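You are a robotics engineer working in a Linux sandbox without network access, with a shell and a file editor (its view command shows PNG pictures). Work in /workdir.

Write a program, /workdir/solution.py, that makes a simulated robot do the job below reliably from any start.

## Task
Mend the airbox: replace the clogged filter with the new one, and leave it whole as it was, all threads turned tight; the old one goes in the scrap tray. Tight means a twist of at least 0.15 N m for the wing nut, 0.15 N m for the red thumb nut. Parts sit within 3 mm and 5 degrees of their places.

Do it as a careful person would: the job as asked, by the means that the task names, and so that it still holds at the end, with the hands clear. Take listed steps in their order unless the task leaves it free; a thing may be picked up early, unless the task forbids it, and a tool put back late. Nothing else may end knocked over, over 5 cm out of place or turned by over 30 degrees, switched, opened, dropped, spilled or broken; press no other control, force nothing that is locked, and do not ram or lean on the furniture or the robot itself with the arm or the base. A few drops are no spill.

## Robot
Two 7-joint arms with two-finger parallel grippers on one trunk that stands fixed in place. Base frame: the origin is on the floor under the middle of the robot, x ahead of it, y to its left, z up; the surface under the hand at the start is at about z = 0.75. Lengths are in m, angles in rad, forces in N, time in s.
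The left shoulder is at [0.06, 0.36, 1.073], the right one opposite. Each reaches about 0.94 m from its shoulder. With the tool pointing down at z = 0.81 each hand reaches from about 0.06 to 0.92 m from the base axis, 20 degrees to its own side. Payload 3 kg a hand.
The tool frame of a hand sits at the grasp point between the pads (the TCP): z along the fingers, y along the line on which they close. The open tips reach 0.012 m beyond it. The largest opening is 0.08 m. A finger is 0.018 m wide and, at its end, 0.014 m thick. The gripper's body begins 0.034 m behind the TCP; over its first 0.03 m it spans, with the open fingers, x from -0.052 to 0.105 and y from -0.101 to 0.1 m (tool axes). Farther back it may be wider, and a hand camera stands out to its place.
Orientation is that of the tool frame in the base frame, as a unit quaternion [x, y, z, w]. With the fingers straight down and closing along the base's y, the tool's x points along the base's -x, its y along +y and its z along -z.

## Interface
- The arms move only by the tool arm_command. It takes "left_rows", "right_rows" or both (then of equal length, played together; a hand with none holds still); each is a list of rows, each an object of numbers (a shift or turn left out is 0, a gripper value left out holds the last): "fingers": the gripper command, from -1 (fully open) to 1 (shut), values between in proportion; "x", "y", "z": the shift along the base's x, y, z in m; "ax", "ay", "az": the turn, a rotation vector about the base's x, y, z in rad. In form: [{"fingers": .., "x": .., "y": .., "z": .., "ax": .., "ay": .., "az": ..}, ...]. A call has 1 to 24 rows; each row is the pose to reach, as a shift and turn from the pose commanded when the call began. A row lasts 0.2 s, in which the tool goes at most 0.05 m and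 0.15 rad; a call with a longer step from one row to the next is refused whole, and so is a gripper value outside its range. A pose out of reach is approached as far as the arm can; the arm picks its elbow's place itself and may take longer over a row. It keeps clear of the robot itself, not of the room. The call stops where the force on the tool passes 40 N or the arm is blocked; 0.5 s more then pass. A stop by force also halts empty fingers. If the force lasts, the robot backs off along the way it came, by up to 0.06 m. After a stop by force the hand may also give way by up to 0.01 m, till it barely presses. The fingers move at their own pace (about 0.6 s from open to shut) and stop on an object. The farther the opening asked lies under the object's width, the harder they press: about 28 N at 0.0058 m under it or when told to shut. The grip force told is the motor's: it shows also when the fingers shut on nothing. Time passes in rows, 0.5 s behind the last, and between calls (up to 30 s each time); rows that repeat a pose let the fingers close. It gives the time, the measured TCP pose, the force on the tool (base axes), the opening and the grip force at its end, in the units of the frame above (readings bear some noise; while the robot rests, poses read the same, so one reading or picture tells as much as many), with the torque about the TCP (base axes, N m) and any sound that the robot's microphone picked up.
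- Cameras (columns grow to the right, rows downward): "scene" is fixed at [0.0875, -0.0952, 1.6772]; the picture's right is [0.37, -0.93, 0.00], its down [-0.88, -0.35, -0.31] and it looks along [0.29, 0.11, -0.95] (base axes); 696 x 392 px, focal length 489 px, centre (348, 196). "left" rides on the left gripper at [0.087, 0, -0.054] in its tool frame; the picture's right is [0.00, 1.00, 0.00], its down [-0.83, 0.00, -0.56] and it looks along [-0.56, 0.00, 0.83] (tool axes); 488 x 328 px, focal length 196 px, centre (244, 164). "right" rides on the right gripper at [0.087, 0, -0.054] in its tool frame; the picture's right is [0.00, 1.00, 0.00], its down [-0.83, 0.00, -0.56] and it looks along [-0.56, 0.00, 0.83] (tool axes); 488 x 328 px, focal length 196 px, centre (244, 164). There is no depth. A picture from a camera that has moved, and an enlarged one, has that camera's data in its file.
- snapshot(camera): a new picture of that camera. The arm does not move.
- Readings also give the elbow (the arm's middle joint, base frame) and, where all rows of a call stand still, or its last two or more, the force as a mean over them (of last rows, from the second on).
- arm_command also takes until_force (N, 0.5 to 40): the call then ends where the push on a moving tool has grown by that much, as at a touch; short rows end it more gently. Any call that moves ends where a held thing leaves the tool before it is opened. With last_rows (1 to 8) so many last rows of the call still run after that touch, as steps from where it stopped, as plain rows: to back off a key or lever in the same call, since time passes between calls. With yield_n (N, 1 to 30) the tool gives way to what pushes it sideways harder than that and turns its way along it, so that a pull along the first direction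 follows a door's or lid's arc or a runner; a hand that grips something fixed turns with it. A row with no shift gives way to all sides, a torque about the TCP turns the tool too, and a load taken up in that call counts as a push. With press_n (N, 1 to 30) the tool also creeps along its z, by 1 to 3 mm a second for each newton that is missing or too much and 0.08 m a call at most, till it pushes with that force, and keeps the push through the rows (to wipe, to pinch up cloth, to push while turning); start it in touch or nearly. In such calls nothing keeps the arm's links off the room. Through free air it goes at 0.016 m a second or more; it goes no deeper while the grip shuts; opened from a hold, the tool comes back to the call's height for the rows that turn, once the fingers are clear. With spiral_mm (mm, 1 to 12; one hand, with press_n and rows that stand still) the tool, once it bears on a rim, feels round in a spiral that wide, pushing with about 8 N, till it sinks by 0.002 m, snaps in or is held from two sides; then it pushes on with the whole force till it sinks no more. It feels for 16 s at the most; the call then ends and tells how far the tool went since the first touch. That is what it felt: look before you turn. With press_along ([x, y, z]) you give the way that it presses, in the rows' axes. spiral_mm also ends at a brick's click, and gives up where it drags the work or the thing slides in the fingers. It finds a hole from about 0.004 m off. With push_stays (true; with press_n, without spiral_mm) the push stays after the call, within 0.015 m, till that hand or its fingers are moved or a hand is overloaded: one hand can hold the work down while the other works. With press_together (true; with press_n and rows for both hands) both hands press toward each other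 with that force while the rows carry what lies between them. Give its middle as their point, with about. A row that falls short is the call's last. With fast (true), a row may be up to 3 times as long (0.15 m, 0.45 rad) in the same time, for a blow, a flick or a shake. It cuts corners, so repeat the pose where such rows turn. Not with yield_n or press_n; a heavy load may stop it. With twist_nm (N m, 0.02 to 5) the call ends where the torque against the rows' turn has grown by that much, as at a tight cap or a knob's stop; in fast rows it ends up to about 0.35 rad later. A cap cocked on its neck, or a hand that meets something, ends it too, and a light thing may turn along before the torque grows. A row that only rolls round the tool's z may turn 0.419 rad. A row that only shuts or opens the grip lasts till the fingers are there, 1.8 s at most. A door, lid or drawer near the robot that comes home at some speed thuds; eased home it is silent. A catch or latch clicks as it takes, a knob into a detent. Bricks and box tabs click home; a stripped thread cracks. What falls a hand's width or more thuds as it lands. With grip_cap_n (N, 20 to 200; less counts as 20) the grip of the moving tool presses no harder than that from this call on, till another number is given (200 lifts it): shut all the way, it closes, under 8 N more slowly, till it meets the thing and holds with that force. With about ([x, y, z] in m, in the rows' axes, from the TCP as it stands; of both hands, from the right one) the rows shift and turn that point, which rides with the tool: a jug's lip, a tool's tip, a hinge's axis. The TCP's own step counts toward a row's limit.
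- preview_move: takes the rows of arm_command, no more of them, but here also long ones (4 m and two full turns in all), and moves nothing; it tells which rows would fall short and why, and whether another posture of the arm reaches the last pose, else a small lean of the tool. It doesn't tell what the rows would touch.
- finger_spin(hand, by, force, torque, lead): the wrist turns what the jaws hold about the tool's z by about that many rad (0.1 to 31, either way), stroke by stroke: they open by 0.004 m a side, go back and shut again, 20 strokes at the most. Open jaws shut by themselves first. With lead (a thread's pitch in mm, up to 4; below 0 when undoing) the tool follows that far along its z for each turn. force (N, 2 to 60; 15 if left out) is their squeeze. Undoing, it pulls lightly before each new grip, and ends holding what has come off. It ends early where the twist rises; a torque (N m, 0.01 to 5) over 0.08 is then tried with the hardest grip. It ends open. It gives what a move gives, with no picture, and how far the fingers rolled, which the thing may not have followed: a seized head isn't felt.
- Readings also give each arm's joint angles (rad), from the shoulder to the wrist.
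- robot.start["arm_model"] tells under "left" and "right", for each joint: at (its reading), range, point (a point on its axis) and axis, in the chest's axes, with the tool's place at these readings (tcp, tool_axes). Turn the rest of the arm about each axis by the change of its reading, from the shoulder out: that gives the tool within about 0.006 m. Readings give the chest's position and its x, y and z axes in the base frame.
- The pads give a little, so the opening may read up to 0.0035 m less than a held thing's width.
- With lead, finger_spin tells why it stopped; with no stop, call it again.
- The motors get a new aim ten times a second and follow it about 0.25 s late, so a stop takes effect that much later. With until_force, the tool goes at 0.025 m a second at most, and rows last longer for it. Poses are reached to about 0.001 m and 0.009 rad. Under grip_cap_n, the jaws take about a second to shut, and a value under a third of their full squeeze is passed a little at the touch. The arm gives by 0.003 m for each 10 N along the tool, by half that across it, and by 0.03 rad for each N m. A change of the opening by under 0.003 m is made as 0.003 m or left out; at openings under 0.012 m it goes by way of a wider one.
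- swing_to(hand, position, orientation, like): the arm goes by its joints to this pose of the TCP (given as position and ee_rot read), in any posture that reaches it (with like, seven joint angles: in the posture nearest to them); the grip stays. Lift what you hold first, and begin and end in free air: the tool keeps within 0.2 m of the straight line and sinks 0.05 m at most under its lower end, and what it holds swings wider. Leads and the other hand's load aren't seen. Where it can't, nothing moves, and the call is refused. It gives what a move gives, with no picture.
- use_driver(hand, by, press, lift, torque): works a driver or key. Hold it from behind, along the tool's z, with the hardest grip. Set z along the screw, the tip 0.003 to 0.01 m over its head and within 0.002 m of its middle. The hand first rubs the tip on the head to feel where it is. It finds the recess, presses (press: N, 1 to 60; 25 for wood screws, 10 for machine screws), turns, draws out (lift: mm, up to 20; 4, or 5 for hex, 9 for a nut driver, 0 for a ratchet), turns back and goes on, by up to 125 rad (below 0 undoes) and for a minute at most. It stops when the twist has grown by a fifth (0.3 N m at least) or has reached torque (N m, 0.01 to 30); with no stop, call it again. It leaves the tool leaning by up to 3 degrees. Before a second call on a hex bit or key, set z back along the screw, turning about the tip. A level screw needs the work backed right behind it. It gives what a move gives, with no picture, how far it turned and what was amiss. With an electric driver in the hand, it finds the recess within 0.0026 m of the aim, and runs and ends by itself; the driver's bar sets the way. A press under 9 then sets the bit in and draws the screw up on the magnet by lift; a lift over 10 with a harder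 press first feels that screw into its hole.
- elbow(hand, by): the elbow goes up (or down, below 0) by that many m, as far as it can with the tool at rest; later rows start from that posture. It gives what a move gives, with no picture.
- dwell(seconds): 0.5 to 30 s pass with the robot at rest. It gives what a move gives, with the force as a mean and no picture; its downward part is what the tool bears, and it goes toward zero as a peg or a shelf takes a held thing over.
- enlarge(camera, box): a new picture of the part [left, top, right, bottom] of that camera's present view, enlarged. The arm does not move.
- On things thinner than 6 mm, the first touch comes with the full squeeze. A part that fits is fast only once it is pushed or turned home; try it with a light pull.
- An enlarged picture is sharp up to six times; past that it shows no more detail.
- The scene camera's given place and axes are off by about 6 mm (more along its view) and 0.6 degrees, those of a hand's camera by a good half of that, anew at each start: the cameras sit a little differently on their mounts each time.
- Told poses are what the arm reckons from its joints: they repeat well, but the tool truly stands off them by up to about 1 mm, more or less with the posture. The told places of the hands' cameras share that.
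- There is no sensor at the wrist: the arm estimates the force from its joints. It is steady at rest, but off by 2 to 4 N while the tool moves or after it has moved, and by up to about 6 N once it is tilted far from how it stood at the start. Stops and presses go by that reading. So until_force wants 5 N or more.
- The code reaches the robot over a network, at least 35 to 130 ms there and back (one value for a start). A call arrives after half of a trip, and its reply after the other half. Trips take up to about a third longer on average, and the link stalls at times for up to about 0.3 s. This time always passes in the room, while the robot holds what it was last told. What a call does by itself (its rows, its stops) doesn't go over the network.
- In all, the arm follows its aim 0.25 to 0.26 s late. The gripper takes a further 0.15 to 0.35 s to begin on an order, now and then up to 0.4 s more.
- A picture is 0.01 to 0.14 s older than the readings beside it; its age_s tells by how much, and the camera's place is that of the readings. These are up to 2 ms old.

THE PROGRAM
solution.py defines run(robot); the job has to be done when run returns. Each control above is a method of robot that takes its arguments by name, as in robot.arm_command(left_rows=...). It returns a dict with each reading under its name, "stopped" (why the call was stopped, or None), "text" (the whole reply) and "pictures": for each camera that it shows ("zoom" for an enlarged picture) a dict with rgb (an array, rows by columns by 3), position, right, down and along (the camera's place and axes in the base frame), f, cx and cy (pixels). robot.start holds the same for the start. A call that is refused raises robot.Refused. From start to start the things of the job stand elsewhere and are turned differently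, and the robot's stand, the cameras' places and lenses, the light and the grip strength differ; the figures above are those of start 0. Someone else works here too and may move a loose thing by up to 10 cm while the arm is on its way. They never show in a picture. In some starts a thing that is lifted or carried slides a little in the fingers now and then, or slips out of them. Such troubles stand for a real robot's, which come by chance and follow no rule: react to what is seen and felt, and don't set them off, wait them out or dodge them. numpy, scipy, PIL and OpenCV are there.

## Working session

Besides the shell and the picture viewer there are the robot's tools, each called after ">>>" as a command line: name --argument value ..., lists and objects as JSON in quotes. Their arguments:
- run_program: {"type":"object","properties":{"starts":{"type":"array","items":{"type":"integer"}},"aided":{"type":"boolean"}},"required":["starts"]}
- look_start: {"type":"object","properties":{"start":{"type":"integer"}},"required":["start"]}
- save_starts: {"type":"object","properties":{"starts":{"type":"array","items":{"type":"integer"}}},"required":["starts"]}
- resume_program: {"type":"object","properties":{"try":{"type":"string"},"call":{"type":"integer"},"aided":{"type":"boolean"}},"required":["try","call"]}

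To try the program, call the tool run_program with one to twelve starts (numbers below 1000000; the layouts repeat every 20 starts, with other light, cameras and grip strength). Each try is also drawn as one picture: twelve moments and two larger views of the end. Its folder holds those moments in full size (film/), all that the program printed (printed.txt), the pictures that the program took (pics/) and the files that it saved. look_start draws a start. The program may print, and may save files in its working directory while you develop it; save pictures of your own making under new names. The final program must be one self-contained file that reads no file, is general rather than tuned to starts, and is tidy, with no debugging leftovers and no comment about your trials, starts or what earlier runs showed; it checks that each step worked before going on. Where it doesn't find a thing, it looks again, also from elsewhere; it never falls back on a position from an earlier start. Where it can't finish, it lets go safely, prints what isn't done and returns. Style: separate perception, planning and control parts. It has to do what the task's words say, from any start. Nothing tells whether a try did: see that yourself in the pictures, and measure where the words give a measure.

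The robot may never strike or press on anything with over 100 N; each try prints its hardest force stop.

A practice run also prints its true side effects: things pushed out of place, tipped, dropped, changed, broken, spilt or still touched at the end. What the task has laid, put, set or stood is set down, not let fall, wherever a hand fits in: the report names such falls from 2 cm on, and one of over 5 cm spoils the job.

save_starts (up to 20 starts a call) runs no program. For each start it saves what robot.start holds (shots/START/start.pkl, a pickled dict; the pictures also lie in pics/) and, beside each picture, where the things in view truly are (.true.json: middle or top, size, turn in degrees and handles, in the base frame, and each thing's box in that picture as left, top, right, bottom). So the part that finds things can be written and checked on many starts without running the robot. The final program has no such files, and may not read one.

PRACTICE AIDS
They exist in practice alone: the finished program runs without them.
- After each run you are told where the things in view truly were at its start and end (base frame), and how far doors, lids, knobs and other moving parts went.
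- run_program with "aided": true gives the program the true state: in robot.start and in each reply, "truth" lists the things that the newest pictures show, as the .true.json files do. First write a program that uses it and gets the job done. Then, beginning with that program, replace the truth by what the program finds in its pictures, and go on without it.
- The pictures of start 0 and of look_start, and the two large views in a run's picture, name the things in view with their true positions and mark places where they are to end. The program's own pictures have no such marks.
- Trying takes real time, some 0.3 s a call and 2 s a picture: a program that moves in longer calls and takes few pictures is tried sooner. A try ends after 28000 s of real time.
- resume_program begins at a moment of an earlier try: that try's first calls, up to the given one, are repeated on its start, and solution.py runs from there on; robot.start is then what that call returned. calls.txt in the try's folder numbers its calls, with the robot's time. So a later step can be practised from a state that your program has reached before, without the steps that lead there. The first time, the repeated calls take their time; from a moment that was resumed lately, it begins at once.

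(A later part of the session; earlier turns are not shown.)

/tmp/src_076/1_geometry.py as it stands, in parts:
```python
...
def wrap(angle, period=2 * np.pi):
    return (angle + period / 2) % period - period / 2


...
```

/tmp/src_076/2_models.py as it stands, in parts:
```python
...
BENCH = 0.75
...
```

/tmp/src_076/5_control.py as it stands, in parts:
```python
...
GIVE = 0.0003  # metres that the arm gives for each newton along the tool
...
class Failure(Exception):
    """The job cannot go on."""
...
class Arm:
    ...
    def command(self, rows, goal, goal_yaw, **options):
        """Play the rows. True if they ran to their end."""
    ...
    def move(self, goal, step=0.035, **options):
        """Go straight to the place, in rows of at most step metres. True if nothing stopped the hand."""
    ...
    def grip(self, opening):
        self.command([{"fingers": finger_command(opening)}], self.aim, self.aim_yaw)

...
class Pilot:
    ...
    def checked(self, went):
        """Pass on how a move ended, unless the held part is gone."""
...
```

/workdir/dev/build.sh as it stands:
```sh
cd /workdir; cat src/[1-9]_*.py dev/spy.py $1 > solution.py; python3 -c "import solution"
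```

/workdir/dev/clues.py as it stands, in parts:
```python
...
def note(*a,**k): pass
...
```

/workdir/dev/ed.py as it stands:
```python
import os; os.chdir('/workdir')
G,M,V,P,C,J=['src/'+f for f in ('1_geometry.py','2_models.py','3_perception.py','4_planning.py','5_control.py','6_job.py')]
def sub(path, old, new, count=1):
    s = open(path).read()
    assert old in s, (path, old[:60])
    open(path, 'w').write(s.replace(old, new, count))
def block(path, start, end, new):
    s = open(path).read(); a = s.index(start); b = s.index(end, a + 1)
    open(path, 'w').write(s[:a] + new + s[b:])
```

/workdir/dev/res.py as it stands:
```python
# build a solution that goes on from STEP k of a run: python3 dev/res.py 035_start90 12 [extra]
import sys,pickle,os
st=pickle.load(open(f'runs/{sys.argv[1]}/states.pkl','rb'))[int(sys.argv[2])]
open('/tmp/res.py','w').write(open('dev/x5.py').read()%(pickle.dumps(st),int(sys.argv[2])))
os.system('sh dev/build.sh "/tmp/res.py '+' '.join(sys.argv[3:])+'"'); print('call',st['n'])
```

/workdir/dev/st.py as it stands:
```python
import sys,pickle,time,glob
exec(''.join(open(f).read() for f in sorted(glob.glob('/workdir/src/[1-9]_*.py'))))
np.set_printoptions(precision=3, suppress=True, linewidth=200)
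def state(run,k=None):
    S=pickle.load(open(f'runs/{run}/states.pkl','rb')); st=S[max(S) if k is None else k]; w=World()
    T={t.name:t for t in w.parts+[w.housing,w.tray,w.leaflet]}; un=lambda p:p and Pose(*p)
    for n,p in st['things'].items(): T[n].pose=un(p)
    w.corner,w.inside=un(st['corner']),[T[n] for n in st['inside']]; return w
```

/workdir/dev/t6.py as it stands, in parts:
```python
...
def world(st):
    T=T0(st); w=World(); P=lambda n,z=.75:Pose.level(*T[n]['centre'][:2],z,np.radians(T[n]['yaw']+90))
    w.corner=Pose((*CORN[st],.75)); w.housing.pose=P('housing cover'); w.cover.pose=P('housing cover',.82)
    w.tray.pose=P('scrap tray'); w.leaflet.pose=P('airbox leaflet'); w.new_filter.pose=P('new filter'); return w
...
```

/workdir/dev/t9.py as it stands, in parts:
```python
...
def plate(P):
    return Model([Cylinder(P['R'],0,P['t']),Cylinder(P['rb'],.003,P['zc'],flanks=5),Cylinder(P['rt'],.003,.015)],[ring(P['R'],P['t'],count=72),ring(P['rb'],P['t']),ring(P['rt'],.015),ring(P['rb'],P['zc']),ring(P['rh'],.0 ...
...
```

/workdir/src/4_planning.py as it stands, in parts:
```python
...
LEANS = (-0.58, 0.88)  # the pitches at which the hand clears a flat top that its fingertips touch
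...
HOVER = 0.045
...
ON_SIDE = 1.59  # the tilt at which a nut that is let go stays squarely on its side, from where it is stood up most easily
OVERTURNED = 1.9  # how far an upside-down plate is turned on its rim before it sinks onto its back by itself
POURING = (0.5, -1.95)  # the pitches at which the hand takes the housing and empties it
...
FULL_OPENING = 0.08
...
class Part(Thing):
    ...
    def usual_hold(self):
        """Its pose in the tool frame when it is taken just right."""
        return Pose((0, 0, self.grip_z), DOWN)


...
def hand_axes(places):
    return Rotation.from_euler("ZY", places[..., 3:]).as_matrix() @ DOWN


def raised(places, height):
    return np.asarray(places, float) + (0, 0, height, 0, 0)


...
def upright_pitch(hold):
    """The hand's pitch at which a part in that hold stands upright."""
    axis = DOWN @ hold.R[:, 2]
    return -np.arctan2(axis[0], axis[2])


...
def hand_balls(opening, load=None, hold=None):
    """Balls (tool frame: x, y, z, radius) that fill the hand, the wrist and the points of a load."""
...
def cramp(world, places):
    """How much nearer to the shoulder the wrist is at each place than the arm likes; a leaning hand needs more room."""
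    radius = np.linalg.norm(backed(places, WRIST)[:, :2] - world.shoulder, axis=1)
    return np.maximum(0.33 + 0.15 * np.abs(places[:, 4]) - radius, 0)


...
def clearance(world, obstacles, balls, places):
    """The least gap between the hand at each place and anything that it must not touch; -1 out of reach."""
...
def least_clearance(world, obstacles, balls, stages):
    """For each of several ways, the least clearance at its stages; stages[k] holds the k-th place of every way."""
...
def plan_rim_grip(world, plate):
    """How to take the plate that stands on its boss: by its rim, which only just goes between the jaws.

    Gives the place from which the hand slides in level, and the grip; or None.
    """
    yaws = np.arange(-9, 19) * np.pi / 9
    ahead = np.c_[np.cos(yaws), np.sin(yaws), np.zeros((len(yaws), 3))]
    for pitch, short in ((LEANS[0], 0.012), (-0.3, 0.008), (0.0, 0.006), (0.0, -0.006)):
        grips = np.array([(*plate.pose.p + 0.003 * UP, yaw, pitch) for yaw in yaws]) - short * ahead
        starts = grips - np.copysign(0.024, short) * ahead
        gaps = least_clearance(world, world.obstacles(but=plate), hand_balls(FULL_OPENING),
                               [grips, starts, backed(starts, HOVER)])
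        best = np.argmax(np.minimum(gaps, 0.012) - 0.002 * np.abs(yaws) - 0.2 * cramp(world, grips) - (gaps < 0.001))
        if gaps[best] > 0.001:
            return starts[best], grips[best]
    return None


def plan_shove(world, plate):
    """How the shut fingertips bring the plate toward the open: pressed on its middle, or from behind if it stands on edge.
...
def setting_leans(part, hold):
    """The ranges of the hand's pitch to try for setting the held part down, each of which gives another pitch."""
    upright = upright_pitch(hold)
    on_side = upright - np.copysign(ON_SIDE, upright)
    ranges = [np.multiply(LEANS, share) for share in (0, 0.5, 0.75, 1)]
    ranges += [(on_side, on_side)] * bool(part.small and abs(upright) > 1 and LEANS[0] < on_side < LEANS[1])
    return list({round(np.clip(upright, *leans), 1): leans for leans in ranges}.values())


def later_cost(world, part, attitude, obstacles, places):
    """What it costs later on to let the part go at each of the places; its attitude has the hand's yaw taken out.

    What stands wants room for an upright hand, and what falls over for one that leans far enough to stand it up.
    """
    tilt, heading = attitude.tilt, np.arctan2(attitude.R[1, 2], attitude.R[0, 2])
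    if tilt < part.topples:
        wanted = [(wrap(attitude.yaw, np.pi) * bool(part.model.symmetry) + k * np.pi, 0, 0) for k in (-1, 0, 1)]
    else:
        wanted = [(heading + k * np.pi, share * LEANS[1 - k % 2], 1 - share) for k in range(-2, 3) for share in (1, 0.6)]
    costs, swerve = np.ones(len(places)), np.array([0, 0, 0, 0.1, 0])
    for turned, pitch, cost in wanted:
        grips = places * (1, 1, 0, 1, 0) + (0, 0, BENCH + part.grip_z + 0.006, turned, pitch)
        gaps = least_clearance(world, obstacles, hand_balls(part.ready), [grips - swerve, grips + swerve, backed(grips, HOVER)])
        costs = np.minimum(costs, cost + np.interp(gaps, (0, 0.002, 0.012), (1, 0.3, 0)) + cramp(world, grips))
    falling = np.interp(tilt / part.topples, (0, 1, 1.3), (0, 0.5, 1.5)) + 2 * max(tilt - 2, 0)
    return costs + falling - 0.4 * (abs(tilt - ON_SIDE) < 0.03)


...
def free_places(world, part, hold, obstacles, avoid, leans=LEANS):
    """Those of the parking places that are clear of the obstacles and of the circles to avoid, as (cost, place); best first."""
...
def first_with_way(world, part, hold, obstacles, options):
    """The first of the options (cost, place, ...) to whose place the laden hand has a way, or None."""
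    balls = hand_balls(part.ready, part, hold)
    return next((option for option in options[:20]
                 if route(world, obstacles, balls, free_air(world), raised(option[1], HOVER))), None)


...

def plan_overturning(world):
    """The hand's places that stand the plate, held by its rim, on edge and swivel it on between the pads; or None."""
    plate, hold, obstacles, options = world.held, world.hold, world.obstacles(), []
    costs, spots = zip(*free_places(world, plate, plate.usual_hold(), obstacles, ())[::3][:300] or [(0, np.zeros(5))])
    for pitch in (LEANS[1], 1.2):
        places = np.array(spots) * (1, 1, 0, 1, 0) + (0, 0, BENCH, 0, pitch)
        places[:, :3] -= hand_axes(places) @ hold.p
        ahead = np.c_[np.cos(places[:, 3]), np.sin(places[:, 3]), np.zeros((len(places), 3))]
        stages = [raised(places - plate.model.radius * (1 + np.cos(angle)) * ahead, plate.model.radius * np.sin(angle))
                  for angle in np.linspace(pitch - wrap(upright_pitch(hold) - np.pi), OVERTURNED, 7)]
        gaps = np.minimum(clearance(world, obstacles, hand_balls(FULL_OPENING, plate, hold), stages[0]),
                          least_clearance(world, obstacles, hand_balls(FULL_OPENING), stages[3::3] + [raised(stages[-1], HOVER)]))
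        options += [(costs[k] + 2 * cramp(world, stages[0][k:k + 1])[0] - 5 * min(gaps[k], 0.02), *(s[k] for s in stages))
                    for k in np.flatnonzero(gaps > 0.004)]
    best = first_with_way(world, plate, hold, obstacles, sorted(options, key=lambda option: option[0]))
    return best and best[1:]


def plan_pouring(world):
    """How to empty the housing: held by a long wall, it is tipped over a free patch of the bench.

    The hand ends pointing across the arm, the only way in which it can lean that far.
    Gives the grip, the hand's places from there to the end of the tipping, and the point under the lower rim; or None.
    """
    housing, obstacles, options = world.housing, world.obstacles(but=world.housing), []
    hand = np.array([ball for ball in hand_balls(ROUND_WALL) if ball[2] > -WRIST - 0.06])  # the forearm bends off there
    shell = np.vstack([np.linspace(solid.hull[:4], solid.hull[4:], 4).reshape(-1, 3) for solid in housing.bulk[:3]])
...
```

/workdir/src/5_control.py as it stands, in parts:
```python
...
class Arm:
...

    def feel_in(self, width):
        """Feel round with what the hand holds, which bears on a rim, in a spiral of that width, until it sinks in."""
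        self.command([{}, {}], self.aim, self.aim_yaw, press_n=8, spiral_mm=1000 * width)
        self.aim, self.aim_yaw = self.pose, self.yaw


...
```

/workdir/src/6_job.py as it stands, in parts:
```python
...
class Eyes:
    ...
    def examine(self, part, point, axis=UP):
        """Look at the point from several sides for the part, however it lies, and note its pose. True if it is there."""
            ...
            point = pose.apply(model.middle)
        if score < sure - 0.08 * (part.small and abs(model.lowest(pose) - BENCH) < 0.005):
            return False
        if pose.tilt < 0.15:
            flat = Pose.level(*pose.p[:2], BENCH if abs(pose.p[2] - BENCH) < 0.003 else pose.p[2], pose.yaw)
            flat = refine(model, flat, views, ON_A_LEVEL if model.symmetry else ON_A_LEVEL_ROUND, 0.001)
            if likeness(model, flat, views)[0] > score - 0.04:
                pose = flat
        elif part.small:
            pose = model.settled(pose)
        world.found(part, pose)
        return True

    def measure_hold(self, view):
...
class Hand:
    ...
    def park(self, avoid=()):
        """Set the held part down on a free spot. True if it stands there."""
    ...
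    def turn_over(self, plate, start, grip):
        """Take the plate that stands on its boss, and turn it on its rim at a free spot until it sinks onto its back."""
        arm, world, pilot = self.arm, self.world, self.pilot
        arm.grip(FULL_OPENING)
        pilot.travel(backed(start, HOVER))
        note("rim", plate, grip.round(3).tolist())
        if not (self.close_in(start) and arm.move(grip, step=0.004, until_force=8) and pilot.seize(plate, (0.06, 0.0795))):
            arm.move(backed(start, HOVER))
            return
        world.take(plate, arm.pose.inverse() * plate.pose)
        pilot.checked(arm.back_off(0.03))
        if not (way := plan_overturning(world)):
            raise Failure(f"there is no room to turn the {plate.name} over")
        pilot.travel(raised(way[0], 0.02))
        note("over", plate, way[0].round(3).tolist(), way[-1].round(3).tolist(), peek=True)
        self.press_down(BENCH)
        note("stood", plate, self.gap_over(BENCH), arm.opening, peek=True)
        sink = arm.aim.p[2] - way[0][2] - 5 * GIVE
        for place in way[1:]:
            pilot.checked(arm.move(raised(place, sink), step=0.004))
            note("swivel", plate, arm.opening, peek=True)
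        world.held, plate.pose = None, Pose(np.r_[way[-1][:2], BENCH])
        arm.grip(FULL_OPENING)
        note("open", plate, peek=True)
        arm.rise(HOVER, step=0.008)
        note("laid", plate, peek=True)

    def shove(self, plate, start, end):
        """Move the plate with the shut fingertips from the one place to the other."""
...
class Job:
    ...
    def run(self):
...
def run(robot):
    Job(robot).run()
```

>>> resume_program --try "069_start182" --call 371 --aided true

```text
start 182: the program ran to its end; ended at 893 s after 161 calls; force stops 0; side effects: none; picture: runs/077_start182/film.png
truly, at the start (base frame, m): air filter housing middle [0.469, -0.102, 0.795], turned -83.0 degrees; new filter middle [0.507, -0.424, 0.779], turned -100.0 degrees; housing cover middle [0.455, -0.103, 0.836], turned -83.0 degrees; red thumb nut middle [0.446, -0.024, 0.833], turned -83.0 degrees; red thumb nut middle [0.464, -0.183, 0.833], turned -83.0 degrees; scrap tray top [0.423, 0.146, 0.754], turned -64.0 degrees; scrap tray middle [0.423, 0.146, 0.765], turned -64.0 degrees; airbox leaflet middle [0.746, -0.084, 0.883], turned -83.0 degrees
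truly, at the end (base frame, m): air filter housing middle [0.464, -0.101, 0.795], turned -81.0 degrees; new filter middle [0.451, -0.103, 0.783], turned -75.0 degrees; filter end plate middle [0.45, -0.103, 0.819], turned -57.0 degrees; housing cover middle [0.375, -0.484, 0.766], turned -75.0 degrees; wing nut middle [0.552, 0.146, 0.758], turned -90.0 degrees; red thumb nut middle [0.403, -0.303, 0.759], turned -128.0 degrees; red thumb nut middle [0.584, 0.072, 0.759], turned 139.0 degrees; clogged filter middle [0.422, 0.145, 0.783], turned -90.0 degrees; scrap tray top [0.423, 0.146, 0.754], turned -64.0 degrees
Looking for the end plate.
Looking for the end plate.
Looking for the end plate.
The airbox is mended.
cpu 162
```

```bash
cd /workdir && grep -v "^  c" runs/077_start182/log.txt | cut -c1-190 | head -60; awk '/^shove/{f=1} /^shoved/{f=0} f' runs/077_start182/log.txt | cut -c1-170 | head;  awk '/^rim/{f=1} /^laid/{f=0} f' runs/077_start182/log.txt | grep "^  c" | cut -c1-150
```

```text
[('air filter housing', [0.465, -0.101, 0.795], -81.0, 0), ('new filter', [0.452, -0.103, 0.783], -75.0, 0), ('filter end plate', [0.588, -0.272, 0.757], 85.0, 180), ('housing cover', [0.375
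STEP c2 11
HUNT c2 end plate
clues c12 end plate at[0.588, -0.2722, 0.7614] yaw-0.0 err[-0.01 -0.32 11.85] tyaw175.0 tilt180 0.0184 0.1600 0.4154 T([0.588, -0.272, 0.757], 85.0, 180) H([0.465, -0.101], -81.0)
examined c22 end plate at[0.5881, -0.272, 0.7641] yaw90.2 err[-0.08 -0.03 -0.35] tyaw175.0 tilt180 3.1233 [0.588, -0.2723, 0.7688] 0.8566
examined c22 end plate at[0.588, -0.272, 0.7641] yaw135.1 err[-0.09 -0.01 -0.36] tyaw175.0 tilt180 3.1240 [0.5879, -0.272, 0.7566] 0.8561
shove c27 end plate [0.588, -0.272, 0.776, 1.571, 0.0] [0.52, -0.33, 0.776, 1.571, 0.0] T([0.588, -0.272, 0.757], 85.0, 180) H([0.465, -0.101], -81.0)
touch c30 end plate 6.3000 T([0.588, -0.272, 0.757], 85.0, 180) H([0.465, -0.101], -81.0)
STALE c32 end plate [ 0.59 -0.27] -> [0.52, -0.33, 0.758] 85.0 180
shoved c32 end plate 4.6000 T([0.52, -0.33, 0.758], 85.0, 180) H([0.465, -0.101], -81.0)
HUNT c33 end plate
clues c42 end plate at[0.5201, -0.3301, 0.762] yaw0.0 err[ 0.28 -0.2  12.54] tyaw175.0 tilt180 0.0240 0.1600 0.3899 T([0.52, -0.33, 0.757], 85.0, 180) H([0.465, -0.101], -81.0)
examined c52 end plate at[0.5207, -0.3299, 0.7643] yaw180.0 err[ 0.52  0.13 -0.18] tyaw175.0 tilt180 3.1219 [0.5203, -0.3302, 0.7695] 0.8227
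examined c52 end plate at[0.5207, -0.3299, 0.7643] yaw180.0 err[ 0.52  0.13 -0.17] tyaw175.0 tilt180 3.1217 [0.5205, -0.3299, 0.7568] 0.8218
STEP c52 12
rim c66 end plate [0.533, -0.33, 0.767, 3.142, -0.58]
over c90 end plate [0.45, -0.349, 0.803, 0.0, 0.88] [0.468, -0.349, 0.801, 0.0, 0.88] T([0.442, -0.349, 0.809], -90.0, 96) H([0.465, -0.101], -81.0)
stood c93 end plate 0.0008 0.0777 T([0.442, -0.349, 0.789], -90.0, 96) H([0.465, -0.101], -81.0)
swivel c95 end plate 0.0777 T([0.444, -0.348, 0.789], -90.0, 94) H([0.465, -0.101], -81.0)
swivel c97 end plate 0.0777 T([0.447, -0.349, 0.79], -90.0, 91) H([0.465, -0.101], -81.0)
swivel c99 end plate 0.0777 T([0.45, -0.348, 0.79], -90.0, 86) H([0.465, -0.101], -81.0)
swivel c101 end plate 0.0777 T([0.453, -0.348, 0.79], -89.0, 82) H([0.465, -0.101], -81.0)
swivel c103 end plate 0.0779 T([0.457, -0.348, 0.79], -89.0, 76) H([0.465, -0.101], -81.0)
swivel c105 end plate 0.0779 T([0.46, -0.348, 0.79], -89.0, 72) H([0.465, -0.101], -81.0)
STALE c107 end plate [ 0.47 -0.35] -> [0.499, -0.342, 0.757] -74.0 0
open c107 end plate T([0.499, -0.342, 0.757], -74.0, 0) H([0.465, -0.101], -81.0)
laid c109 end plate T([0.499, -0.342, 0.757], -74.0, 0) H([0.465, -0.101], -81.0)
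HUNT c109 end plate
clues c121 end plate at[0.4989, -0.3418, 0.7501] yaw-0.5 err[0.16 0.04 0.6 ] tyaw16.0 tilt0 0.0401 0.1600 0.5811 T([0.499, -0.342, 0.757], -74.0, 0) H([0.465, -0.101], -81.0)
examined c131 end plate at[0.4991, -0.3412, 0.7497] yaw-44.1 err[0.14 0.85 0.21] tyaw16.0 tilt0 0.0107 [0.4992, -0.342, 0.7576] 0.7891
sight c138 end plate at[0.4989, -0.3412, 0.75] yaw-44.1 err[-0.11  0.81  0.5 ] tyaw16.0 tilt0 0.7152
grip c138 end plate [0.499, -0.341, 0.767, 0.016, 0.0]
sight c147 housing at[0.4505, -0.1029, 0.75] yaw9.3 err[-0.68  0.33  0.  ] tyaw9.0 tilt0 0.6471
hold c148 end plate at[0.4517, -0.1028, 0.8643] yaw9.2 err[ 0.67  0.16 -0.19] tyaw33.0 tilt0 0.7120 p[-1.06 -0.31 18.19] r[-0. -0. -0.]
fit c154 end plate -0.0011 [-0.21  0.41]
sight c158 end plate at[0.4495, -0.1024, 0.812] yaw9.2 err[-0.45  0.63  0.5 ] tyaw33.0 tilt0 0.7180
shove c27 end plate [0.588, -0.272, 0.776, 1.571, 0.0] [0.52, -0.33, 0.776, 1.571, 0.0] T([0.588, -0.272, 0.757], 85.0, 180) H([0.465, -0.101], -81.0)
  c28 t689 n17 {'until_force': 7} p[0.5883, -0.2716, 0.7773] y1.57 F[-0.9, 0.4, 1.7] Mz0.27 w0.0 g30.6 q0.5,0.1 STOP row 17 : force on tool changed by as much as was aske
  c29 t690 n1  p[0.5884, -0.2716, 0.7772] y1.57 F[-2.6, 0.1, 6.3] Mz0.26 w0.0 g31.0 q0.5,0.1  
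touch c30 end plate 6.3000 T([0.588, -0.272, 0.757], 85.0, 180) H([0.465, -0.101], -81.0)
  c31 t694 n18 {'until_force': 15} p[0.5206, -0.33, 0.7773] y1.57 F[-0.9, 2.2, 4.6] Mz0.22 w0.0 g31.1 q0.4,0.1  
STALE c32 end plate [ 0.59 -0.27] -> [0.52, -0.33, 0.758] 85.0 180
  c67 t765 n1  p[0.5817, -0.3295, 0.8052] y3.14 F[-1.0, 1.3, -0.2] Mz0.46 w0.08 g0.1 q0.7,0.2  
  c68 t766 n5 {'until_force': 8} p[0.5695, -0.3298, 0.7862] y3.14 F[-0.1, 2.3, 0.0] Mz0.46 w0.08 g0.0 q0.7,0.2  
  c69 t768 n6 {'until_force': 8} p[0.556, -0.3296, 0.7671] y3.14 F[0.0, 2.8, -0.4] Mz0.51 w0.08 g0.0 q0.7,0.2  
  c70 t770 n6 {'until_force': 8} p[0.5329, -0.3295, 0.7675] y3.14 F[0.7, 1.9, -0.4] Mz0.45 w0.08 g0.1 q0.6,0.2  
  c71 t771 n1  p[0.5331, -0.3296, 0.7675] y3.14 F[0.8, 1.9, -0.4] Mz0.46 w0.0777 g45.0 q0.6,0.2  
  c72 t772 n2  p[0.5489, -0.329, 0.793] y3.14 F[-1.0, 0.6, -0.6] Mz0.29 w0.0777 g45.1 q0.6,0.2  
  c73 t774 n2  p[0.5494, -0.3294, 0.8229] y3.14 F[0.7, 0.8, -0.5] Mz0.26 w0.0777 g45.0 q0.6,0.2  
  c74 t775 n3  p[0.5418, -0.3314, 0.8226] y2.90 F[1.2, 0.5, -1.0] Mz0.31 w0.0777 g44.2 q0.5,0.2  
  c75 t776 n3  p[0.5346, -0.3332, 0.8228] y2.66 F[-0.6, 1.2, -0.9] Mz0.4 w0.0777 g44.9 q0.4,0.2  
  c76 t777 n3  p[0.5265, -0.334, 0.823] y2.42 F[0.0, 0.1, -0.2] Mz0.3 w0.0777 g44.6 q0.3,0.2  
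  c77 t778 n3  p[0.5183, -0.3356, 0.8227] y2.18 F[-3.0, 2.4, -1.0] Mz0.26 w0.0777 g45.0 q0.3,0.1  
  c78 t780 n3  p[0.5112, -0.3377, 0.8229] y1.93 F[0.1, -1.4, -1.5] Mz0.21 w0.0777 g45.0 q0.2,0.0  
  c79 t781 n3  p[0.5039, -0.3379, 0.8225] y1.69 F[0.2, 1.5, -2.2] Mz0.18 w0.0777 g45.1 q0.2,-0.1  
  c80 t782 n3  p[0.4963, -0.3396, 0.8233] y1.45 F[-1.0, -0.1, -1.1] Mz0.13 w0.0777 g45.1 q0.2,-0.2  
  c81 t783 n3  p[0.4889, -0.3417, 0.8226] y1.21 F[-0.5, 1.9, -0.8] Mz0.07 w0.0777 g44.7 q0.2,-0.3  
  c82 t784 n3  p[0.4807, -0.3432, 0.8231] y0.96 F[-0.5, 1.1, -1.0] Mz0.18 w0.0777 g44.8 q0.3,-0.3  
  c83 t786 n3  p[0.4731, -0.3439, 0.8228] y0.72 F[0.2, 2.2, -1.7] Mz0.2 w0.0777 g44.4 q0.3,-0.3  
  c84 t787 n3  p[0.466, -0.3453, 0.8225] y0.48 F[-0.3, 0.7, -0.9] Mz0.38 w0.0777 g45.6 q0.4,-0.3  
  c85 t788 n0 {'hand': 'right', 'by': 0.3} p[0.466, -0.3453, 0.8224] y0.48 F[-0.2, 0.6, -0.9] Mz0.39 w0.0777 g44.8 q0.4,-0.3  
  c86 t789 n3  p[0.4581, -0.3467, 0.823] y0.24 F[0.4, 1.7, -0.3] Mz0.35 w0.0777 g45.1 q0.5,-0.3  
  c87 t790 n0 {'hand': 'right', 'by': 0.3} p[0.4583, -0.3468, 0.823] y0.24 F[0.5, 1.6, -0.4] Mz0.34 w0.0777 g44.6 q0.5,-0.3  
  c88 t791 n3  p[0.451, -0.3488, 0.8229] y-0.01 F[0.0, 0.6, -0.3] Mz0.26 w0.0777 g45.1 q0.5,-0.3  
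  c89 t792 n0 {'hand': 'right', 'by': 0.3} p[0.4507, -0.3491, 0.8225] y-0.01 F[-0.5, 0.5, -0.1] Mz0.27 w0.0777 g45.1 q0.5,-0.0  
  c91 t794 n4 {'until_force': 7} p[0.4508, -0.3489, 0.8067] y-0.01 F[-1.0, 0.2, 0.5] Mz0.43 w0.0777 g45.3 q0.5,-0.0  
  c92 t795 n7 {'until_force': 6} p[0.4509, -0.3489, 0.803] y-0.01 F[-1.1, 0.6, 0.3] Mz0.42 w0.0777 g44.3 q0.6,-0.0 STOP row 6 : force on tool changed 
  c94 t796 n1  p[0.4528, -0.3488, 0.803] y0.00 F[-2.1, 0.9, 4.3] Mz0.45 w0.0777 g44.4 q0.6,-0.0  
  c96 t797 n1  p[0.4554, -0.3487, 0.8031] y0.00 F[-2.4, 3.4, 4.5] Mz0.46 w0.0777 g44.7 q0.6,-0.0  
  c98 t798 n1  p[0.4594, -0.3486, 0.8031] y0.00 F[-2.6, 2.1, 4.1] Mz0.43 w0.0777 g44.4 q0.6,-0.0  
  c100 t798 n1  p[0.4621, -0.3485, 0.8029] y0.00 F[-1.9, 1.5, 5.1] Mz0.44 w0.0777 g44.0 q0.6,-0.0  
  c102 t799 n1  p[0.466, -0.3483, 0.8021] y0.00 F[-1.9, 2.7, 4.5] Mz0.42 w0.0779 g44.8 q0.6,-0.0  
  c104 t800 n1  p[0.4687, -0.3482, 0.8015] y0.00 F[-1.8, 1.5, 5.1] Mz0.38 w0.0779 g44.6 q0.6,-0.0  
  c106 t802 n1  p[0.4691, -0.3482, 0.8014] y0.00 F[-2.4, 0.8, -0.6] Mz0.37 w0.08 g0.0 q0.6,-0.0  
  c108 t804 n6  p[0.4675, -0.3489, 0.8442] y0.00 F[-2.0, -0.7, -1.6] Mz0.15 w0.08 g0.0 q0.5,-0.0  
```

```bash
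cd /workdir && python3 - <<'E'
import sys; sys.path.insert(0,'dev')
from ed import *
sub(P,'for pitch, short in ((LEANS[0], 0.012), (-0.3, 0.008), (0.0, 0.006), (0.0, -0.006)):','for pitch, short in RIM_GRIPS:')
sub(P,'OVERTURNED = 1.9','RIM_GRIPS = [(LEANS[0], 0.012), (-0.3, 0.008), (0.0, 0.006), (0.0, -0.006)]  # pitches, and how far short of the diameter\nOVERTURNED = 1.9')
E
cat > /tmp/body.py <<'E'
    def first():
        h.eyes.examine(w.plate, w.plate.middle)
        RIM_GRIPS[:] = [(0.0, 0.006)]
        g = plan_rim_grip(w, w.plate)
        if not g:
            h.shove(w.plate, *plan_shove(w, w.plate)); h.eyes.examine(w.plate, w.plate.middle); g = plan_rim_grip(w, w.plate)
        h.turn_over(w.plate, *g)
    job.steps = lambda: [('hunt', first)]
    job.run()
E
python3 dev/h182.py /tmp/body.py
```

```text
(no output)
```

>>> resume_program --try "069_start182" --call 371 --aided true

```text
start 182: the program ran to its end; ended at 715 s after 62 calls; force stops 0; side effects: none; picture: runs/078_start182/film.png
truly, at the start (base frame, m): air filter housing middle [0.469, -0.102, 0.795], turned -83.0 degrees; new filter middle [0.507, -0.424, 0.779], turned -100.0 degrees; housing cover middle [0.455, -0.103, 0.836], turned -83.0 degrees; red thumb nut middle [0.446, -0.024, 0.833], turned -83.0 degrees; red thumb nut middle [0.464, -0.183, 0.833], turned -83.0 degrees; scrap tray top [0.423, 0.146, 0.754], turned -64.0 degrees; scrap tray middle [0.423, 0.146, 0.765], turned -64.0 degrees; airbox leaflet middle [0.746, -0.084, 0.883], turned -83.0 degrees
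truly, at the end (base frame, m): 
The airbox is mended.
cpu 31
```

```bash
cd /workdir && grep -v "^  c" runs/078_start182/log.txt | cut -c1-150 | sed -n '3,40p'; awk '/^rim/{f=1} /^laid/{f=0} f' runs/078_start182/log.txt | grep "^  c" | cut -c1-130 | sed -n '3,6p'; awk '/^over/{f=1} /^laid/{f=0} f' runs/078_start182/log.txt | grep "^  c" | cut -c1-130
```

```text
examined c14 end plate at[0.588, -0.272, 0.7642] yaw135.2 err[-0.18  0.01 -0.26] tyaw175.0 tilt180 3.1217 [0.588, -0.272, 0.7575] 0.8465
rim c18 end plate [0.589, -0.278, 0.767, 1.745, 0.0]
over c34 end plate [0.456, -0.334, 0.788, 0.0, 0.88] [0.495, -0.334, 0.795, 0.0, 0.88] T([0.453, -0.334, 0.797], -22.0, 130) H([0.465, -0.101], -81.0)
stood c37 end plate -0.0015 0.0763 T([0.453, -0.334, 0.777], -22.0, 130) H([0.465, -0.101], -81.0)
swivel c39 end plate 0.0763 T([0.458, -0.334, 0.779], -22.0, 129) H([0.465, -0.101], -81.0)
swivel c41 end plate 0.0763 T([0.464, -0.334, 0.782], -22.0, 129) H([0.465, -0.101], -81.0)
swivel c43 end plate 0.0763 T([0.471, -0.334, 0.783], -22.0, 129) H([0.465, -0.101], -81.0)
swivel c45 end plate 0.0763 T([0.477, -0.334, 0.784], -22.0, 129) H([0.465, -0.101], -81.0)
swivel c47 end plate 0.0763 T([0.484, -0.334, 0.784], -22.0, 129) H([0.465, -0.101], -81.0)
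swivel c49 end plate 0.0763 T([0.491, -0.334, 0.782], -22.0, 129) H([0.465, -0.101], -81.0)
open c51 end plate TNone HNone
laid c53 end plate TNone HNone
  c21 t678 n7 {'until_force': 8} p[0.5888, -0.2783, 0.7671] y1.74 F[-2.0, 0.2, -0.5] Mz0.16 w0.08 g0.0 q0.5,0.1  
  c22 t679 n1  p[0.589, -0.2784, 0.7671] y1.74 F[-2.0, 0.2, -0.5] Mz0.16 w0.0763 g44.7 q0.5,0.1  
  c23 t680 n3  p[0.5888, -0.2779, 0.797] y1.74 F[-1.0, 1.2, -1.6] Mz0.1 w0.0763 g44.6 q0.5,0.1  
  c24 t682 n1  p[0.5885, -0.278, 0.8079] y1.74 F[0.2, 2.2, -2.3] Mz0.07 w0.0763 g45.6 q0.4,0.1  
  c35 t694 n3 {'until_force': 7} p[0.4563, -0.3335, 0.7928] y-0.00 F[-1.3, 0.5, -0.8] Mz0.51 w0.0763 g45.1 q0.6,-0.2  
  c36 t695 n7 {'until_force': 6} p[0.4562, -0.3336, 0.7876] y-0.00 F[-0.6, 1.5, 0.1] Mz0.61 w0.0763 g45.2 q0.6,-0.2 STOP row 7 : f
  c38 t696 n2  p[0.4617, -0.3338, 0.7898] y0.00 F[-1.3, 2.2, -1.2] Mz0.41 w0.0763 g45.0 q0.6,-0.2  
  c40 t697 n2  p[0.4669, -0.3338, 0.7932] y0.00 F[-2.0, 1.9, -1.5] Mz0.31 w0.0763 g45.2 q0.6,-0.2  
  c42 t698 n2  p[0.4744, -0.3334, 0.7945] y0.00 F[-1.9, 2.5, -1.5] Mz0.43 w0.0763 g44.6 q0.6,-0.2  
  c44 t699 n2  p[0.4806, -0.3341, 0.795] y0.00 F[-2.3, 1.6, -0.9] Mz0.46 w0.0763 g44.8 q0.7,-0.2  
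  c46 t700 n2  p[0.4873, -0.334, 0.7951] y0.00 F[-2.0, 1.8, -1.2] Mz0.46 w0.0763 g44.5 q0.7,-0.2  
  c48 t702 n2  p[0.4948, -0.3341, 0.793] y0.00 F[-1.9, 0.8, -0.7] Mz0.45 w0.0763 g45.1 q0.7,-0.2  
  c50 t703 n1  p[0.4946, -0.3342, 0.793] y0.00 F[-1.9, 0.9, 0.0] Mz0.44 w0.08 g0.0 q0.7,-0.2  
  c52 t705 n6  p[0.494, -0.3337, 0.838] y0.00 F[-0.9, 0.2, -1.5] Mz0.22 w0.08 g0.1 q0.6,-0.2  
```

```bash
cd /workdir && python3 - <<'E'
import sys; sys.path.insert(0,'dev')
from ed import *
block(P,'def plan_overturning(world):','def plan_pouring(world):','''def plan_overturning(world):
    """The hand's places that stand the plate, held by its rim, on edge and swivel it on between the pads; or None."""
    plate, hold, obstacles = world.held, world.hold, world.obstacles()
    if not (spots := free_places(world, plate, plate.usual_hold(), obstacles, ())):
        return None
    costs, places = (np.array(column) for column in zip(*spots))
    taken_at = wrap(upright_pitch(hold) - np.pi)
    places[:, 2], places[:, 4] = BENCH, max(taken_at + SWIVEL[0], LEANS[1])
    places[:, :3] -= hand_axes(places) @ hold.p
    ahead = np.c_[np.cos(places[:, 3]), np.sin(places[:, 3]), np.zeros((len(places), 3))]
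    stages = [raised(places - plate.model.radius * (1 + np.cos(angle)) * ahead, plate.model.radius * np.sin(angle))
              for angle in np.linspace(places[0, 4] - taken_at, SWIVEL[1], 6)]
    gaps = np.minimum(clearance(world, obstacles, hand_balls(FULL_OPENING, plate, hold), stages[0]),
                      least_clearance(world, obstacles, hand_balls(FULL_OPENING), [stages[-1], raised(stages[-1], HOVER)]))
    costs += 2 * cramp(world, stages[0]) - 5 * np.minimum(gaps, 0.02)
    options = [(costs[k], *(stage[k] for stage in stages)) for k in np.argsort(costs) if gaps[k] > 0.004]
    best = first_with_way(world, plate, hold, obstacles, options[::3])
    return best and best[1:]


''')
sub(P,'OVERTURNED = 1.9  # how far an upside-down plate is turned on its rim before it sinks onto its back by itself','SWIVEL = (1.28, 1.92)  # how far an upside-down plate is turned before it is stood on its rim, and before it is let go')
sub(J,'''        sink = arm.aim.p[2] - way[0][2] - 5 * GIVE
        for place in way[1:]:
            pilot.checked(arm.move(raised(place, sink), step=0.004))
            note("swivel", plate, arm.opening, peek=True)
''','''        pilot.checked(arm.bear_along([place[:3] - way[0][:3] for place in way], 10))
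        note("swivel", plate, arm.opening, peek=True)
''')
sub(C,'''    def feel_in(self, width):''','''    def bear_along(self, shifts, force):
        """Go through the shifts slowly, while bearing down with that force on what the hand or its load touches."""
        rows = [dict(zip("xyz", shift.tolist())) for shift in np.repeat(shifts, 3, axis=0)]
        self.command(rows, self.aim, self.aim_yaw, press_n=force, press_along=[0, 0, -1])
        self.aim, self.aim_yaw = self.pose, self.yaw
        return not self.stopped

    def feel_in(self, width):''')
E
python3 dev/h182.py /tmp/body.py;  for s in 1 2; do (timeout 500 python3 dev/flip.py $s 40 > /tmp/flip$s.txt 2>&1 &) ; done; sleep 40;  cat /tmp/flip[12].txt | grep -v "stuck \[" | cut -c1-200 | head -50
```

```text
040_start109 noroom0 [-0.13  0.15  0.01] [-0.42  0.13  0.01] [np.float64(0.0)]
040_start109 noroom1 [ 0.1  -0.19  0.01] [-0.19 -0.21  0.01] [[0.16, -0.33], np.float64(0.0)]
035_start95 noroom0 [0.13 0.16 0.01] [-0.19  0.08  0.01] [np.float64(0.0)]
035_start98 noroom0 [-0.13 -0.    0.01] [-0.4  -0.03  0.01] [np.float64(0.0)]
040_start109 noroom0 [-0.09  0.15  0.01] [-0.37  0.13  0.01] [np.float64(-0.3)]
035_start96 noroom0 [-0.13 -0.2   0.01] [-0.36 -0.21  0.01] [np.float64(0.0)]
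040_start106 noroom0 [0.17 0.26 0.01] [-0.06  0.29  0.01] [np.float64(0.0)]
040_start102 noroom1 [-0.07  0.16  0.01] [-0.37  0.17  0.01] [[-0.1, 0.2], np.float64(0.0)]
040_start104 noshove0 [0.16 0.29 0.01] [-0.06  0.33  0.01] []
040_start102 noroom0 [-0.05 -0.23  0.01] [-0.33 -0.22  0.01] [np.float64(0.0)]
Counter({0: 22, 'noroom0': 7, 1: 4, 'stuck': 4, 'noroom1': 2, 'noshove0': 1}) 24 s
035_start96 noroom2 [-0.1  -0.18  0.01] [-0.33 -0.19  0.01] [[-0.13, -0.16], [-0.1, -0.16], np.float64(0.0)]
035_start98 noroom1 [0.16 0.27 0.01] [-0.12  0.27  0.01] [[0.13, 0.15], np.float64(0.0)]
040_start106 noshove0 [-0.05 -0.2   0.01] [-0.34 -0.15  0.01] []
040_start103 noroom2 [-0.01 -0.15  0.01] [-0.28 -0.21  0.01] [[-0.04, -0.18], [-0.07, -0.2], np.float64(0.0)]
035_start95 noroom0 [0.12 0.1  0.01] [-0.19  0.02  0.01] [np.float64(0.0)]
035_start97 noroom1 [-0.1  -0.19  0.01] [-0.34 -0.24  0.01] [[-0.09, -0.16], np.float64(0.0)]
040_start103 noroom1 [-0.07 -0.27  0.01] [-0.35 -0.31  0.01] [[-0.05, -0.19], np.float64(0.0)]
040_start111 noroom0 [ 0.16 -0.04  0.01] [-0.15 -0.02  0.01] [np.float64(0.0)]
035_start98 noroom0 [-0.13  0.11  0.01] [-0.41  0.08  0.01] [np.float64(0.0)]
040_start102 noshove0 [-0.12 -0.05  0.01] [-0.4  -0.04  0.01] []
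Counter({0: 25, 1: 4, 'noroom1': 3, 'noroom0': 3, 'noroom2': 2, 'noshove0': 2, 'stuck': 1}) 22 s
```

>>> resume_program --try "069_start182" --call 371 --aided true

```text
start 182: the program ran to its end; ended at 718 s after 56 calls; force stops 0; side effects: none; picture: runs/079_start182/film.png
truly, at the start (base frame, m): air filter housing middle [0.469, -0.102, 0.795], turned -83.0 degrees; new filter middle [0.507, -0.424, 0.779], turned -100.0 degrees; housing cover middle [0.455, -0.103, 0.836], turned -83.0 degrees; red thumb nut middle [0.446, -0.024, 0.833], turned -83.0 degrees; red thumb nut middle [0.464, -0.183, 0.833], turned -83.0 degrees; scrap tray top [0.423, 0.146, 0.754], turned -64.0 degrees; scrap tray middle [0.423, 0.146, 0.765], turned -64.0 degrees; airbox leaflet middle [0.746, -0.084, 0.883], turned -83.0 degrees
truly, at the end (base frame, m): 
The airbox is mended.
cpu 33
```

```bash
cd /workdir && grep -v "^  c" runs/079_start182/log.txt | cut -c1-150 | sed -n '3,40p'; awk '/^over/{f=1} /^laid/{f=0} f' runs/079_start182/log.txt | grep "^  c" | cut -c1-170
```

```text
examined c14 end plate at[0.5877, -0.2722, 0.7641] yaw-0.0 err[-0.31 -0.08 -0.41] tyaw175.0 tilt180 3.1256 [0.588, -0.272, 0.7575] 0.8544
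rim c18 end plate [0.589, -0.278, 0.767, 1.745, 0.0]
over c34 end plate [0.483, -0.437, 0.795, 1.047, 1.293] [0.496, -0.415, 0.794, 1.047, 1.293] T([0.479, -0.444, 0.807], 16.0, 106) H([0.465, -0.101], -
stood c37 end plate -0.0015 0.0763 T([0.479, -0.443, 0.786], 16.0, 106) H([0.465, -0.101], -81.0)
swivel c39 end plate 0.0763 T([0.492, -0.424, 0.786], 15.0, 106) H([0.465, -0.101], -81.0)
open c41 end plate TNone HNone
laid c43 end plate TNone HNone
  c35 t693 n4 {'until_force': 7} p[0.4835, -0.4366, 0.8001] y1.05 F[-1.2, -0.5, -0.7] Mz0.28 w0.0763 g45.0 q0.7,-0.2  
  c36 t695 n7 {'until_force': 6} p[0.4831, -0.4368, 0.7944] y1.05 F[-1.8, 0.9, -0.3] Mz0.44 w0.0763 g45.1 q0.7,-0.2 STOP row 7 : force on tool changed by as much as was a
  c38 t700 n18 {'press_n': 10, 'press_along': [0, 0, -1]} p[0.4956, -0.4171, 0.7945] y1.04 F[-0.3, -2.2, 8.9] Mz0.25 w0.0763 g44.7 q0.8,-0.2  
  c40 t701 n1  p[0.4955, -0.4171, 0.7945] y1.04 F[-0.3, 2.0, -0.9] Mz0.25 w0.08 g0.0 q0.8,-0.2  
  c42 t703 n6  p[0.4959, -0.4152, 0.836] y1.05 F[1.0, 0.7, -1.1] Mz-0.1 w0.08 g0.1 q0.7,-0.2  
```

```bash
cd /workdir && python3 - <<'E'
import sys; sys.path.insert(0,'dev')
from ed import *
sub(J,'''        if not (way := plan_overturning(world)):
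            raise Failure(f"there is no room to turn the {plate.name} over")
''','''        if not (way := plan_overturning(world)):
            self.in_doubt = True
            self.park()
            return
''')
sub(J,'''        pilot.checked(arm.bear_along([place[:3] - way[0][:3] for place in way], 10))
''','''        arm.grip(arm.opening)  # a light grip lets it swivel
        note("light", plate, arm.opening, arm.squeeze)
        pilot.checked(arm.bear_along([place[:3] - way[0][:3] for place in way], 16))
''')
sub(P,'''    on_side = upright - np.copysign(ON_SIDE, upright)
''','''    if not part.small and abs(upright) > 2:
        return [(wrap(upright - np.pi),) * 2]
    on_side = upright - np.copysign(ON_SIDE, upright)
''')
sub(P,'''    else:
        wanted = [(heading + k * np.pi, share * LEANS[1 - k % 2], 1 - share) for k in range(-2, 3) for share in (1, 0.6)]
''','''    elif part.small:
        wanted = [(heading + k * np.pi, share * LEANS[1 - k % 2], 1 - share) for k in range(-2, 3) for share in (1, 0.6)]
    else:
        wanted = [(0, share * LEANS[0], 1 - share) for share in (1, 0.55)]
''')
E
python3 dev/h182.py /tmp/body.py
```

```text
(no output)
```

>>> resume_program --try "069_start182" --call 371 --aided true

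```text
start 182: the program ran to its end; ended at 722 s after 58 calls; force stops 0; side effects: none; picture: runs/080_start182/film.png
truly, at the start (base frame, m): air filter housing middle [0.469, -0.102, 0.795], turned -83.0 degrees; new filter middle [0.507, -0.424, 0.779], turned -100.0 degrees; housing cover middle [0.455, -0.103, 0.836], turned -83.0 degrees; red thumb nut middle [0.446, -0.024, 0.833], turned -83.0 degrees; red thumb nut middle [0.464, -0.183, 0.833], turned -83.0 degrees; scrap tray top [0.423, 0.146, 0.754], turned -64.0 degrees; scrap tray middle [0.423, 0.146, 0.765], turned -64.0 degrees; airbox leaflet middle [0.746, -0.084, 0.883], turned -83.0 degrees
truly, at the end (base frame, m): air filter housing middle [0.465, -0.101, 0.795], turned -81.0 degrees; new filter middle [0.452, -0.103, 0.783], turned -75.0 degrees; filter end plate middle [0.459, -0.476, 0.757], turned 43.0 degrees; housing cover middle [0.375, -0.484, 0.766], turned -75.0 degrees; wing nut middle [0.552, 0.146, 0.758], turned -90.0 degrees; red thumb nut middle [0.403, -0.303, 0.759], turned -128.0 degrees; red thumb nut middle [0.584, 0.072, 0.759], turned 139.0 degrees; clogged filter middle [0.422, 0.145, 0.783], turned -90.0 degrees; scrap tray top [0.423, 0.146, 0.754], turned -64.0 degrees
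The airbox is mended.
cpu 33
```

```bash
cd /workdir && grep -v "^  c" runs/080_start182/log.txt | cut -c1-150 | sed -n '4,40p'; awk '/^over/{f=1} /^laid/{f=0} f' runs/080_start182/log.txt | grep "^  c" | cut -c1-170
```

```text
rim c18 end plate [0.589, -0.278, 0.767, 1.745, 0.0]
over c34 end plate [0.483, -0.438, 0.795, 1.047, 1.288] [0.496, -0.416, 0.794, 1.047, 1.288] T([0.48, -0.444, 0.807], 18.0, 106) H([0.465, -0.101], -8
stood c37 end plate -0.0018 0.0763 T([0.48, -0.444, 0.786], 18.0, 106) H([0.465, -0.101], -81.0)
light c38 end plate 0.0760 0.1000
swivel c41 end plate 0.0760 T([0.459, -0.476, 0.757], 43.0, 180) H([0.465, -0.101], -81.0)
STALE c43 end plate [ 0.5  -0.42] -> [0.459, -0.476, 0.757] 43.0 180
open c43 end plate T([0.459, -0.476, 0.757], 43.0, 180) H([0.465, -0.101], -81.0)
laid c45 end plate T([0.459, -0.476, 0.757], 43.0, 180) H([0.465, -0.101], -81.0)
  c35 t693 n4 {'until_force': 7} p[0.4837, -0.4376, 0.7988] y1.04 F[-1.7, -0.1, -0.4] Mz0.37 w0.0763 g45.6 q0.7,-0.2  
  c36 t695 n6 {'until_force': 6} p[0.4838, -0.4373, 0.7938] y1.05 F[-2.2, 0.6, 0.0] Mz0.49 w0.0763 g44.6 q0.7,-0.2 STOP row 6 : force on tool changed by as much as was as
  c38 t697 n1  p[0.4838, -0.4373, 0.7938] y1.05 F[-2.0, 0.8, 0.1] Mz0.49 w0.076 g0.1 q0.7,-0.2  
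  c39 t701 n18 {'press_n': 16, 'press_along': [0, 0, -1]} p[0.4951, -0.4197, 0.7863] y1.04 F[-4.3, -6.1, 16.5] Mz0.43 w0.076 g0.0 q0.8,-0.2  
  c40 t703 n0 {'seconds': 1.5} p[0.4951, -0.4197, 0.7863] y1.04 F[-4.3, -6.1, 16.6] Mz0.44 w0.076 g0.1 q0.8,-0.2  
  c42 t705 n1  p[0.4951, -0.4195, 0.7862] y1.04 F[0.1, 2.0, -0.3] Mz0.29 w0.08 g0.0 q0.8,-0.2  
  c44 t707 n6  p[0.4956, -0.4153, 0.8269] y1.04 F[1.1, 0.0, -2.8] Mz-0.07 w0.08 g0.1 q0.7,-0.2  
```

```bash
cd /workdir && python3 - <<'E'
import sys; sys.path.insert(0,'dev')
from ed import *
sub(J,'arm.grip(arm.opening)  # a light','arm.grip(arm.opening - 0.003)  # a light')
E
python3 dev/h182.py /tmp/body.py
```

```text
(no output)
```

>>> resume_program --try "069_start182" --call 371 --aided true

```text
start 182: the program ran to its end; ended at 720 s after 57 calls; force stops 0; side effects: none; picture: runs/081_start182/film.png
truly, at the start (base frame, m): air filter housing middle [0.469, -0.102, 0.795], turned -83.0 degrees; new filter middle [0.507, -0.424, 0.779], turned -100.0 degrees; housing cover middle [0.455, -0.103, 0.836], turned -83.0 degrees; red thumb nut middle [0.446, -0.024, 0.833], turned -83.0 degrees; red thumb nut middle [0.464, -0.183, 0.833], turned -83.0 degrees; scrap tray top [0.423, 0.146, 0.754], turned -64.0 degrees; scrap tray middle [0.423, 0.146, 0.765], turned -64.0 degrees; airbox leaflet middle [0.746, -0.084, 0.883], turned -83.0 degrees
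truly, at the end (base frame, m): air filter housing middle [0.465, -0.101, 0.795], turned -81.0 degrees; new filter middle [0.452, -0.103, 0.783], turned -75.0 degrees; filter end plate middle [0.493, -0.425, 0.757], turned -83.0 degrees; housing cover middle [0.375, -0.484, 0.766], turned -75.0 degrees; wing nut middle [0.552, 0.146, 0.758], turned -90.0 degrees; red thumb nut middle [0.403, -0.303, 0.759], turned -128.0 degrees; red thumb nut middle [0.584, 0.072, 0.759], turned 139.0 degrees; clogged filter middle [0.422, 0.145, 0.783], turned -90.0 degrees; scrap tray top [0.423, 0.146, 0.754], turned -64.0 degrees
The airbox is mended.
cpu 33
```

```bash
cd /workdir && grep -v "^  c" runs/081_start182/log.txt | cut -c1-150 | sed -n '4,40p'; awk '/^over/{f=1} /^laid/{f=0} f' runs/081_start182/log.txt | grep "^  c" | cut -c1-170
```

```text
rim c18 end plate [0.589, -0.278, 0.767, 1.745, 0.0]
over c34 end plate [0.483, -0.437, 0.796, 1.047, 1.29] [0.496, -0.415, 0.795, 1.047, 1.29] T([0.479, -0.444, 0.807], 16.0, 106) H([0.465, -0.101], -81
stood c37 end plate -0.0016 0.0763 T([0.48, -0.444, 0.786], 16.0, 106) H([0.465, -0.101], -81.0)
light c38 end plate 0.0767 19.9000
swivel c40 end plate 0.0770 T([0.491, -0.425, 0.789], -79.0, 73) H([0.465, -0.101], -81.0)
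open c42 end plate T([0.493, -0.425, 0.757], -83.0, 0) H([0.465, -0.101], -81.0)
laid c44 end plate T([0.493, -0.425, 0.757], -83.0, 0) H([0.465, -0.101], -81.0)
  c35 t694 n4 {'until_force': 7} p[0.4833, -0.4374, 0.8003] y1.05 F[-1.5, -0.5, -0.3] Mz0.35 w0.0763 g45.3 q0.7,-0.2  
  c36 t695 n7 {'until_force': 6} p[0.4835, -0.4373, 0.795] y1.05 F[-1.4, 0.4, 0.4] Mz0.39 w0.0763 g45.2 q0.7,-0.2 STOP row 7 : force on tool changed by as much as was ask
  c38 t697 n1  p[0.4835, -0.4373, 0.795] y1.05 F[-1.4, 0.5, 0.2] Mz0.4 w0.0767 g19.9 q0.7,-0.2  
  c39 t701 n18 {'press_n': 16, 'press_along': [0, 0, -1]} p[0.4968, -0.4152, 0.7901] y1.04 F[-1.0, 1.8, 12.1] Mz0.13 w0.077 g25.7 q0.8,-0.2  
  c41 t703 n1  p[0.4968, -0.4153, 0.79] y1.04 F[0.4, 0.4, -0.4] Mz0.16 w0.08 g0.0 q0.8,-0.2  
  c43 t704 n6  p[0.4959, -0.4153, 0.8307] y1.04 F[-0.9, -0.1, -2.1] Mz-0.05 w0.08 g0.1 q0.7,-0.2  
```

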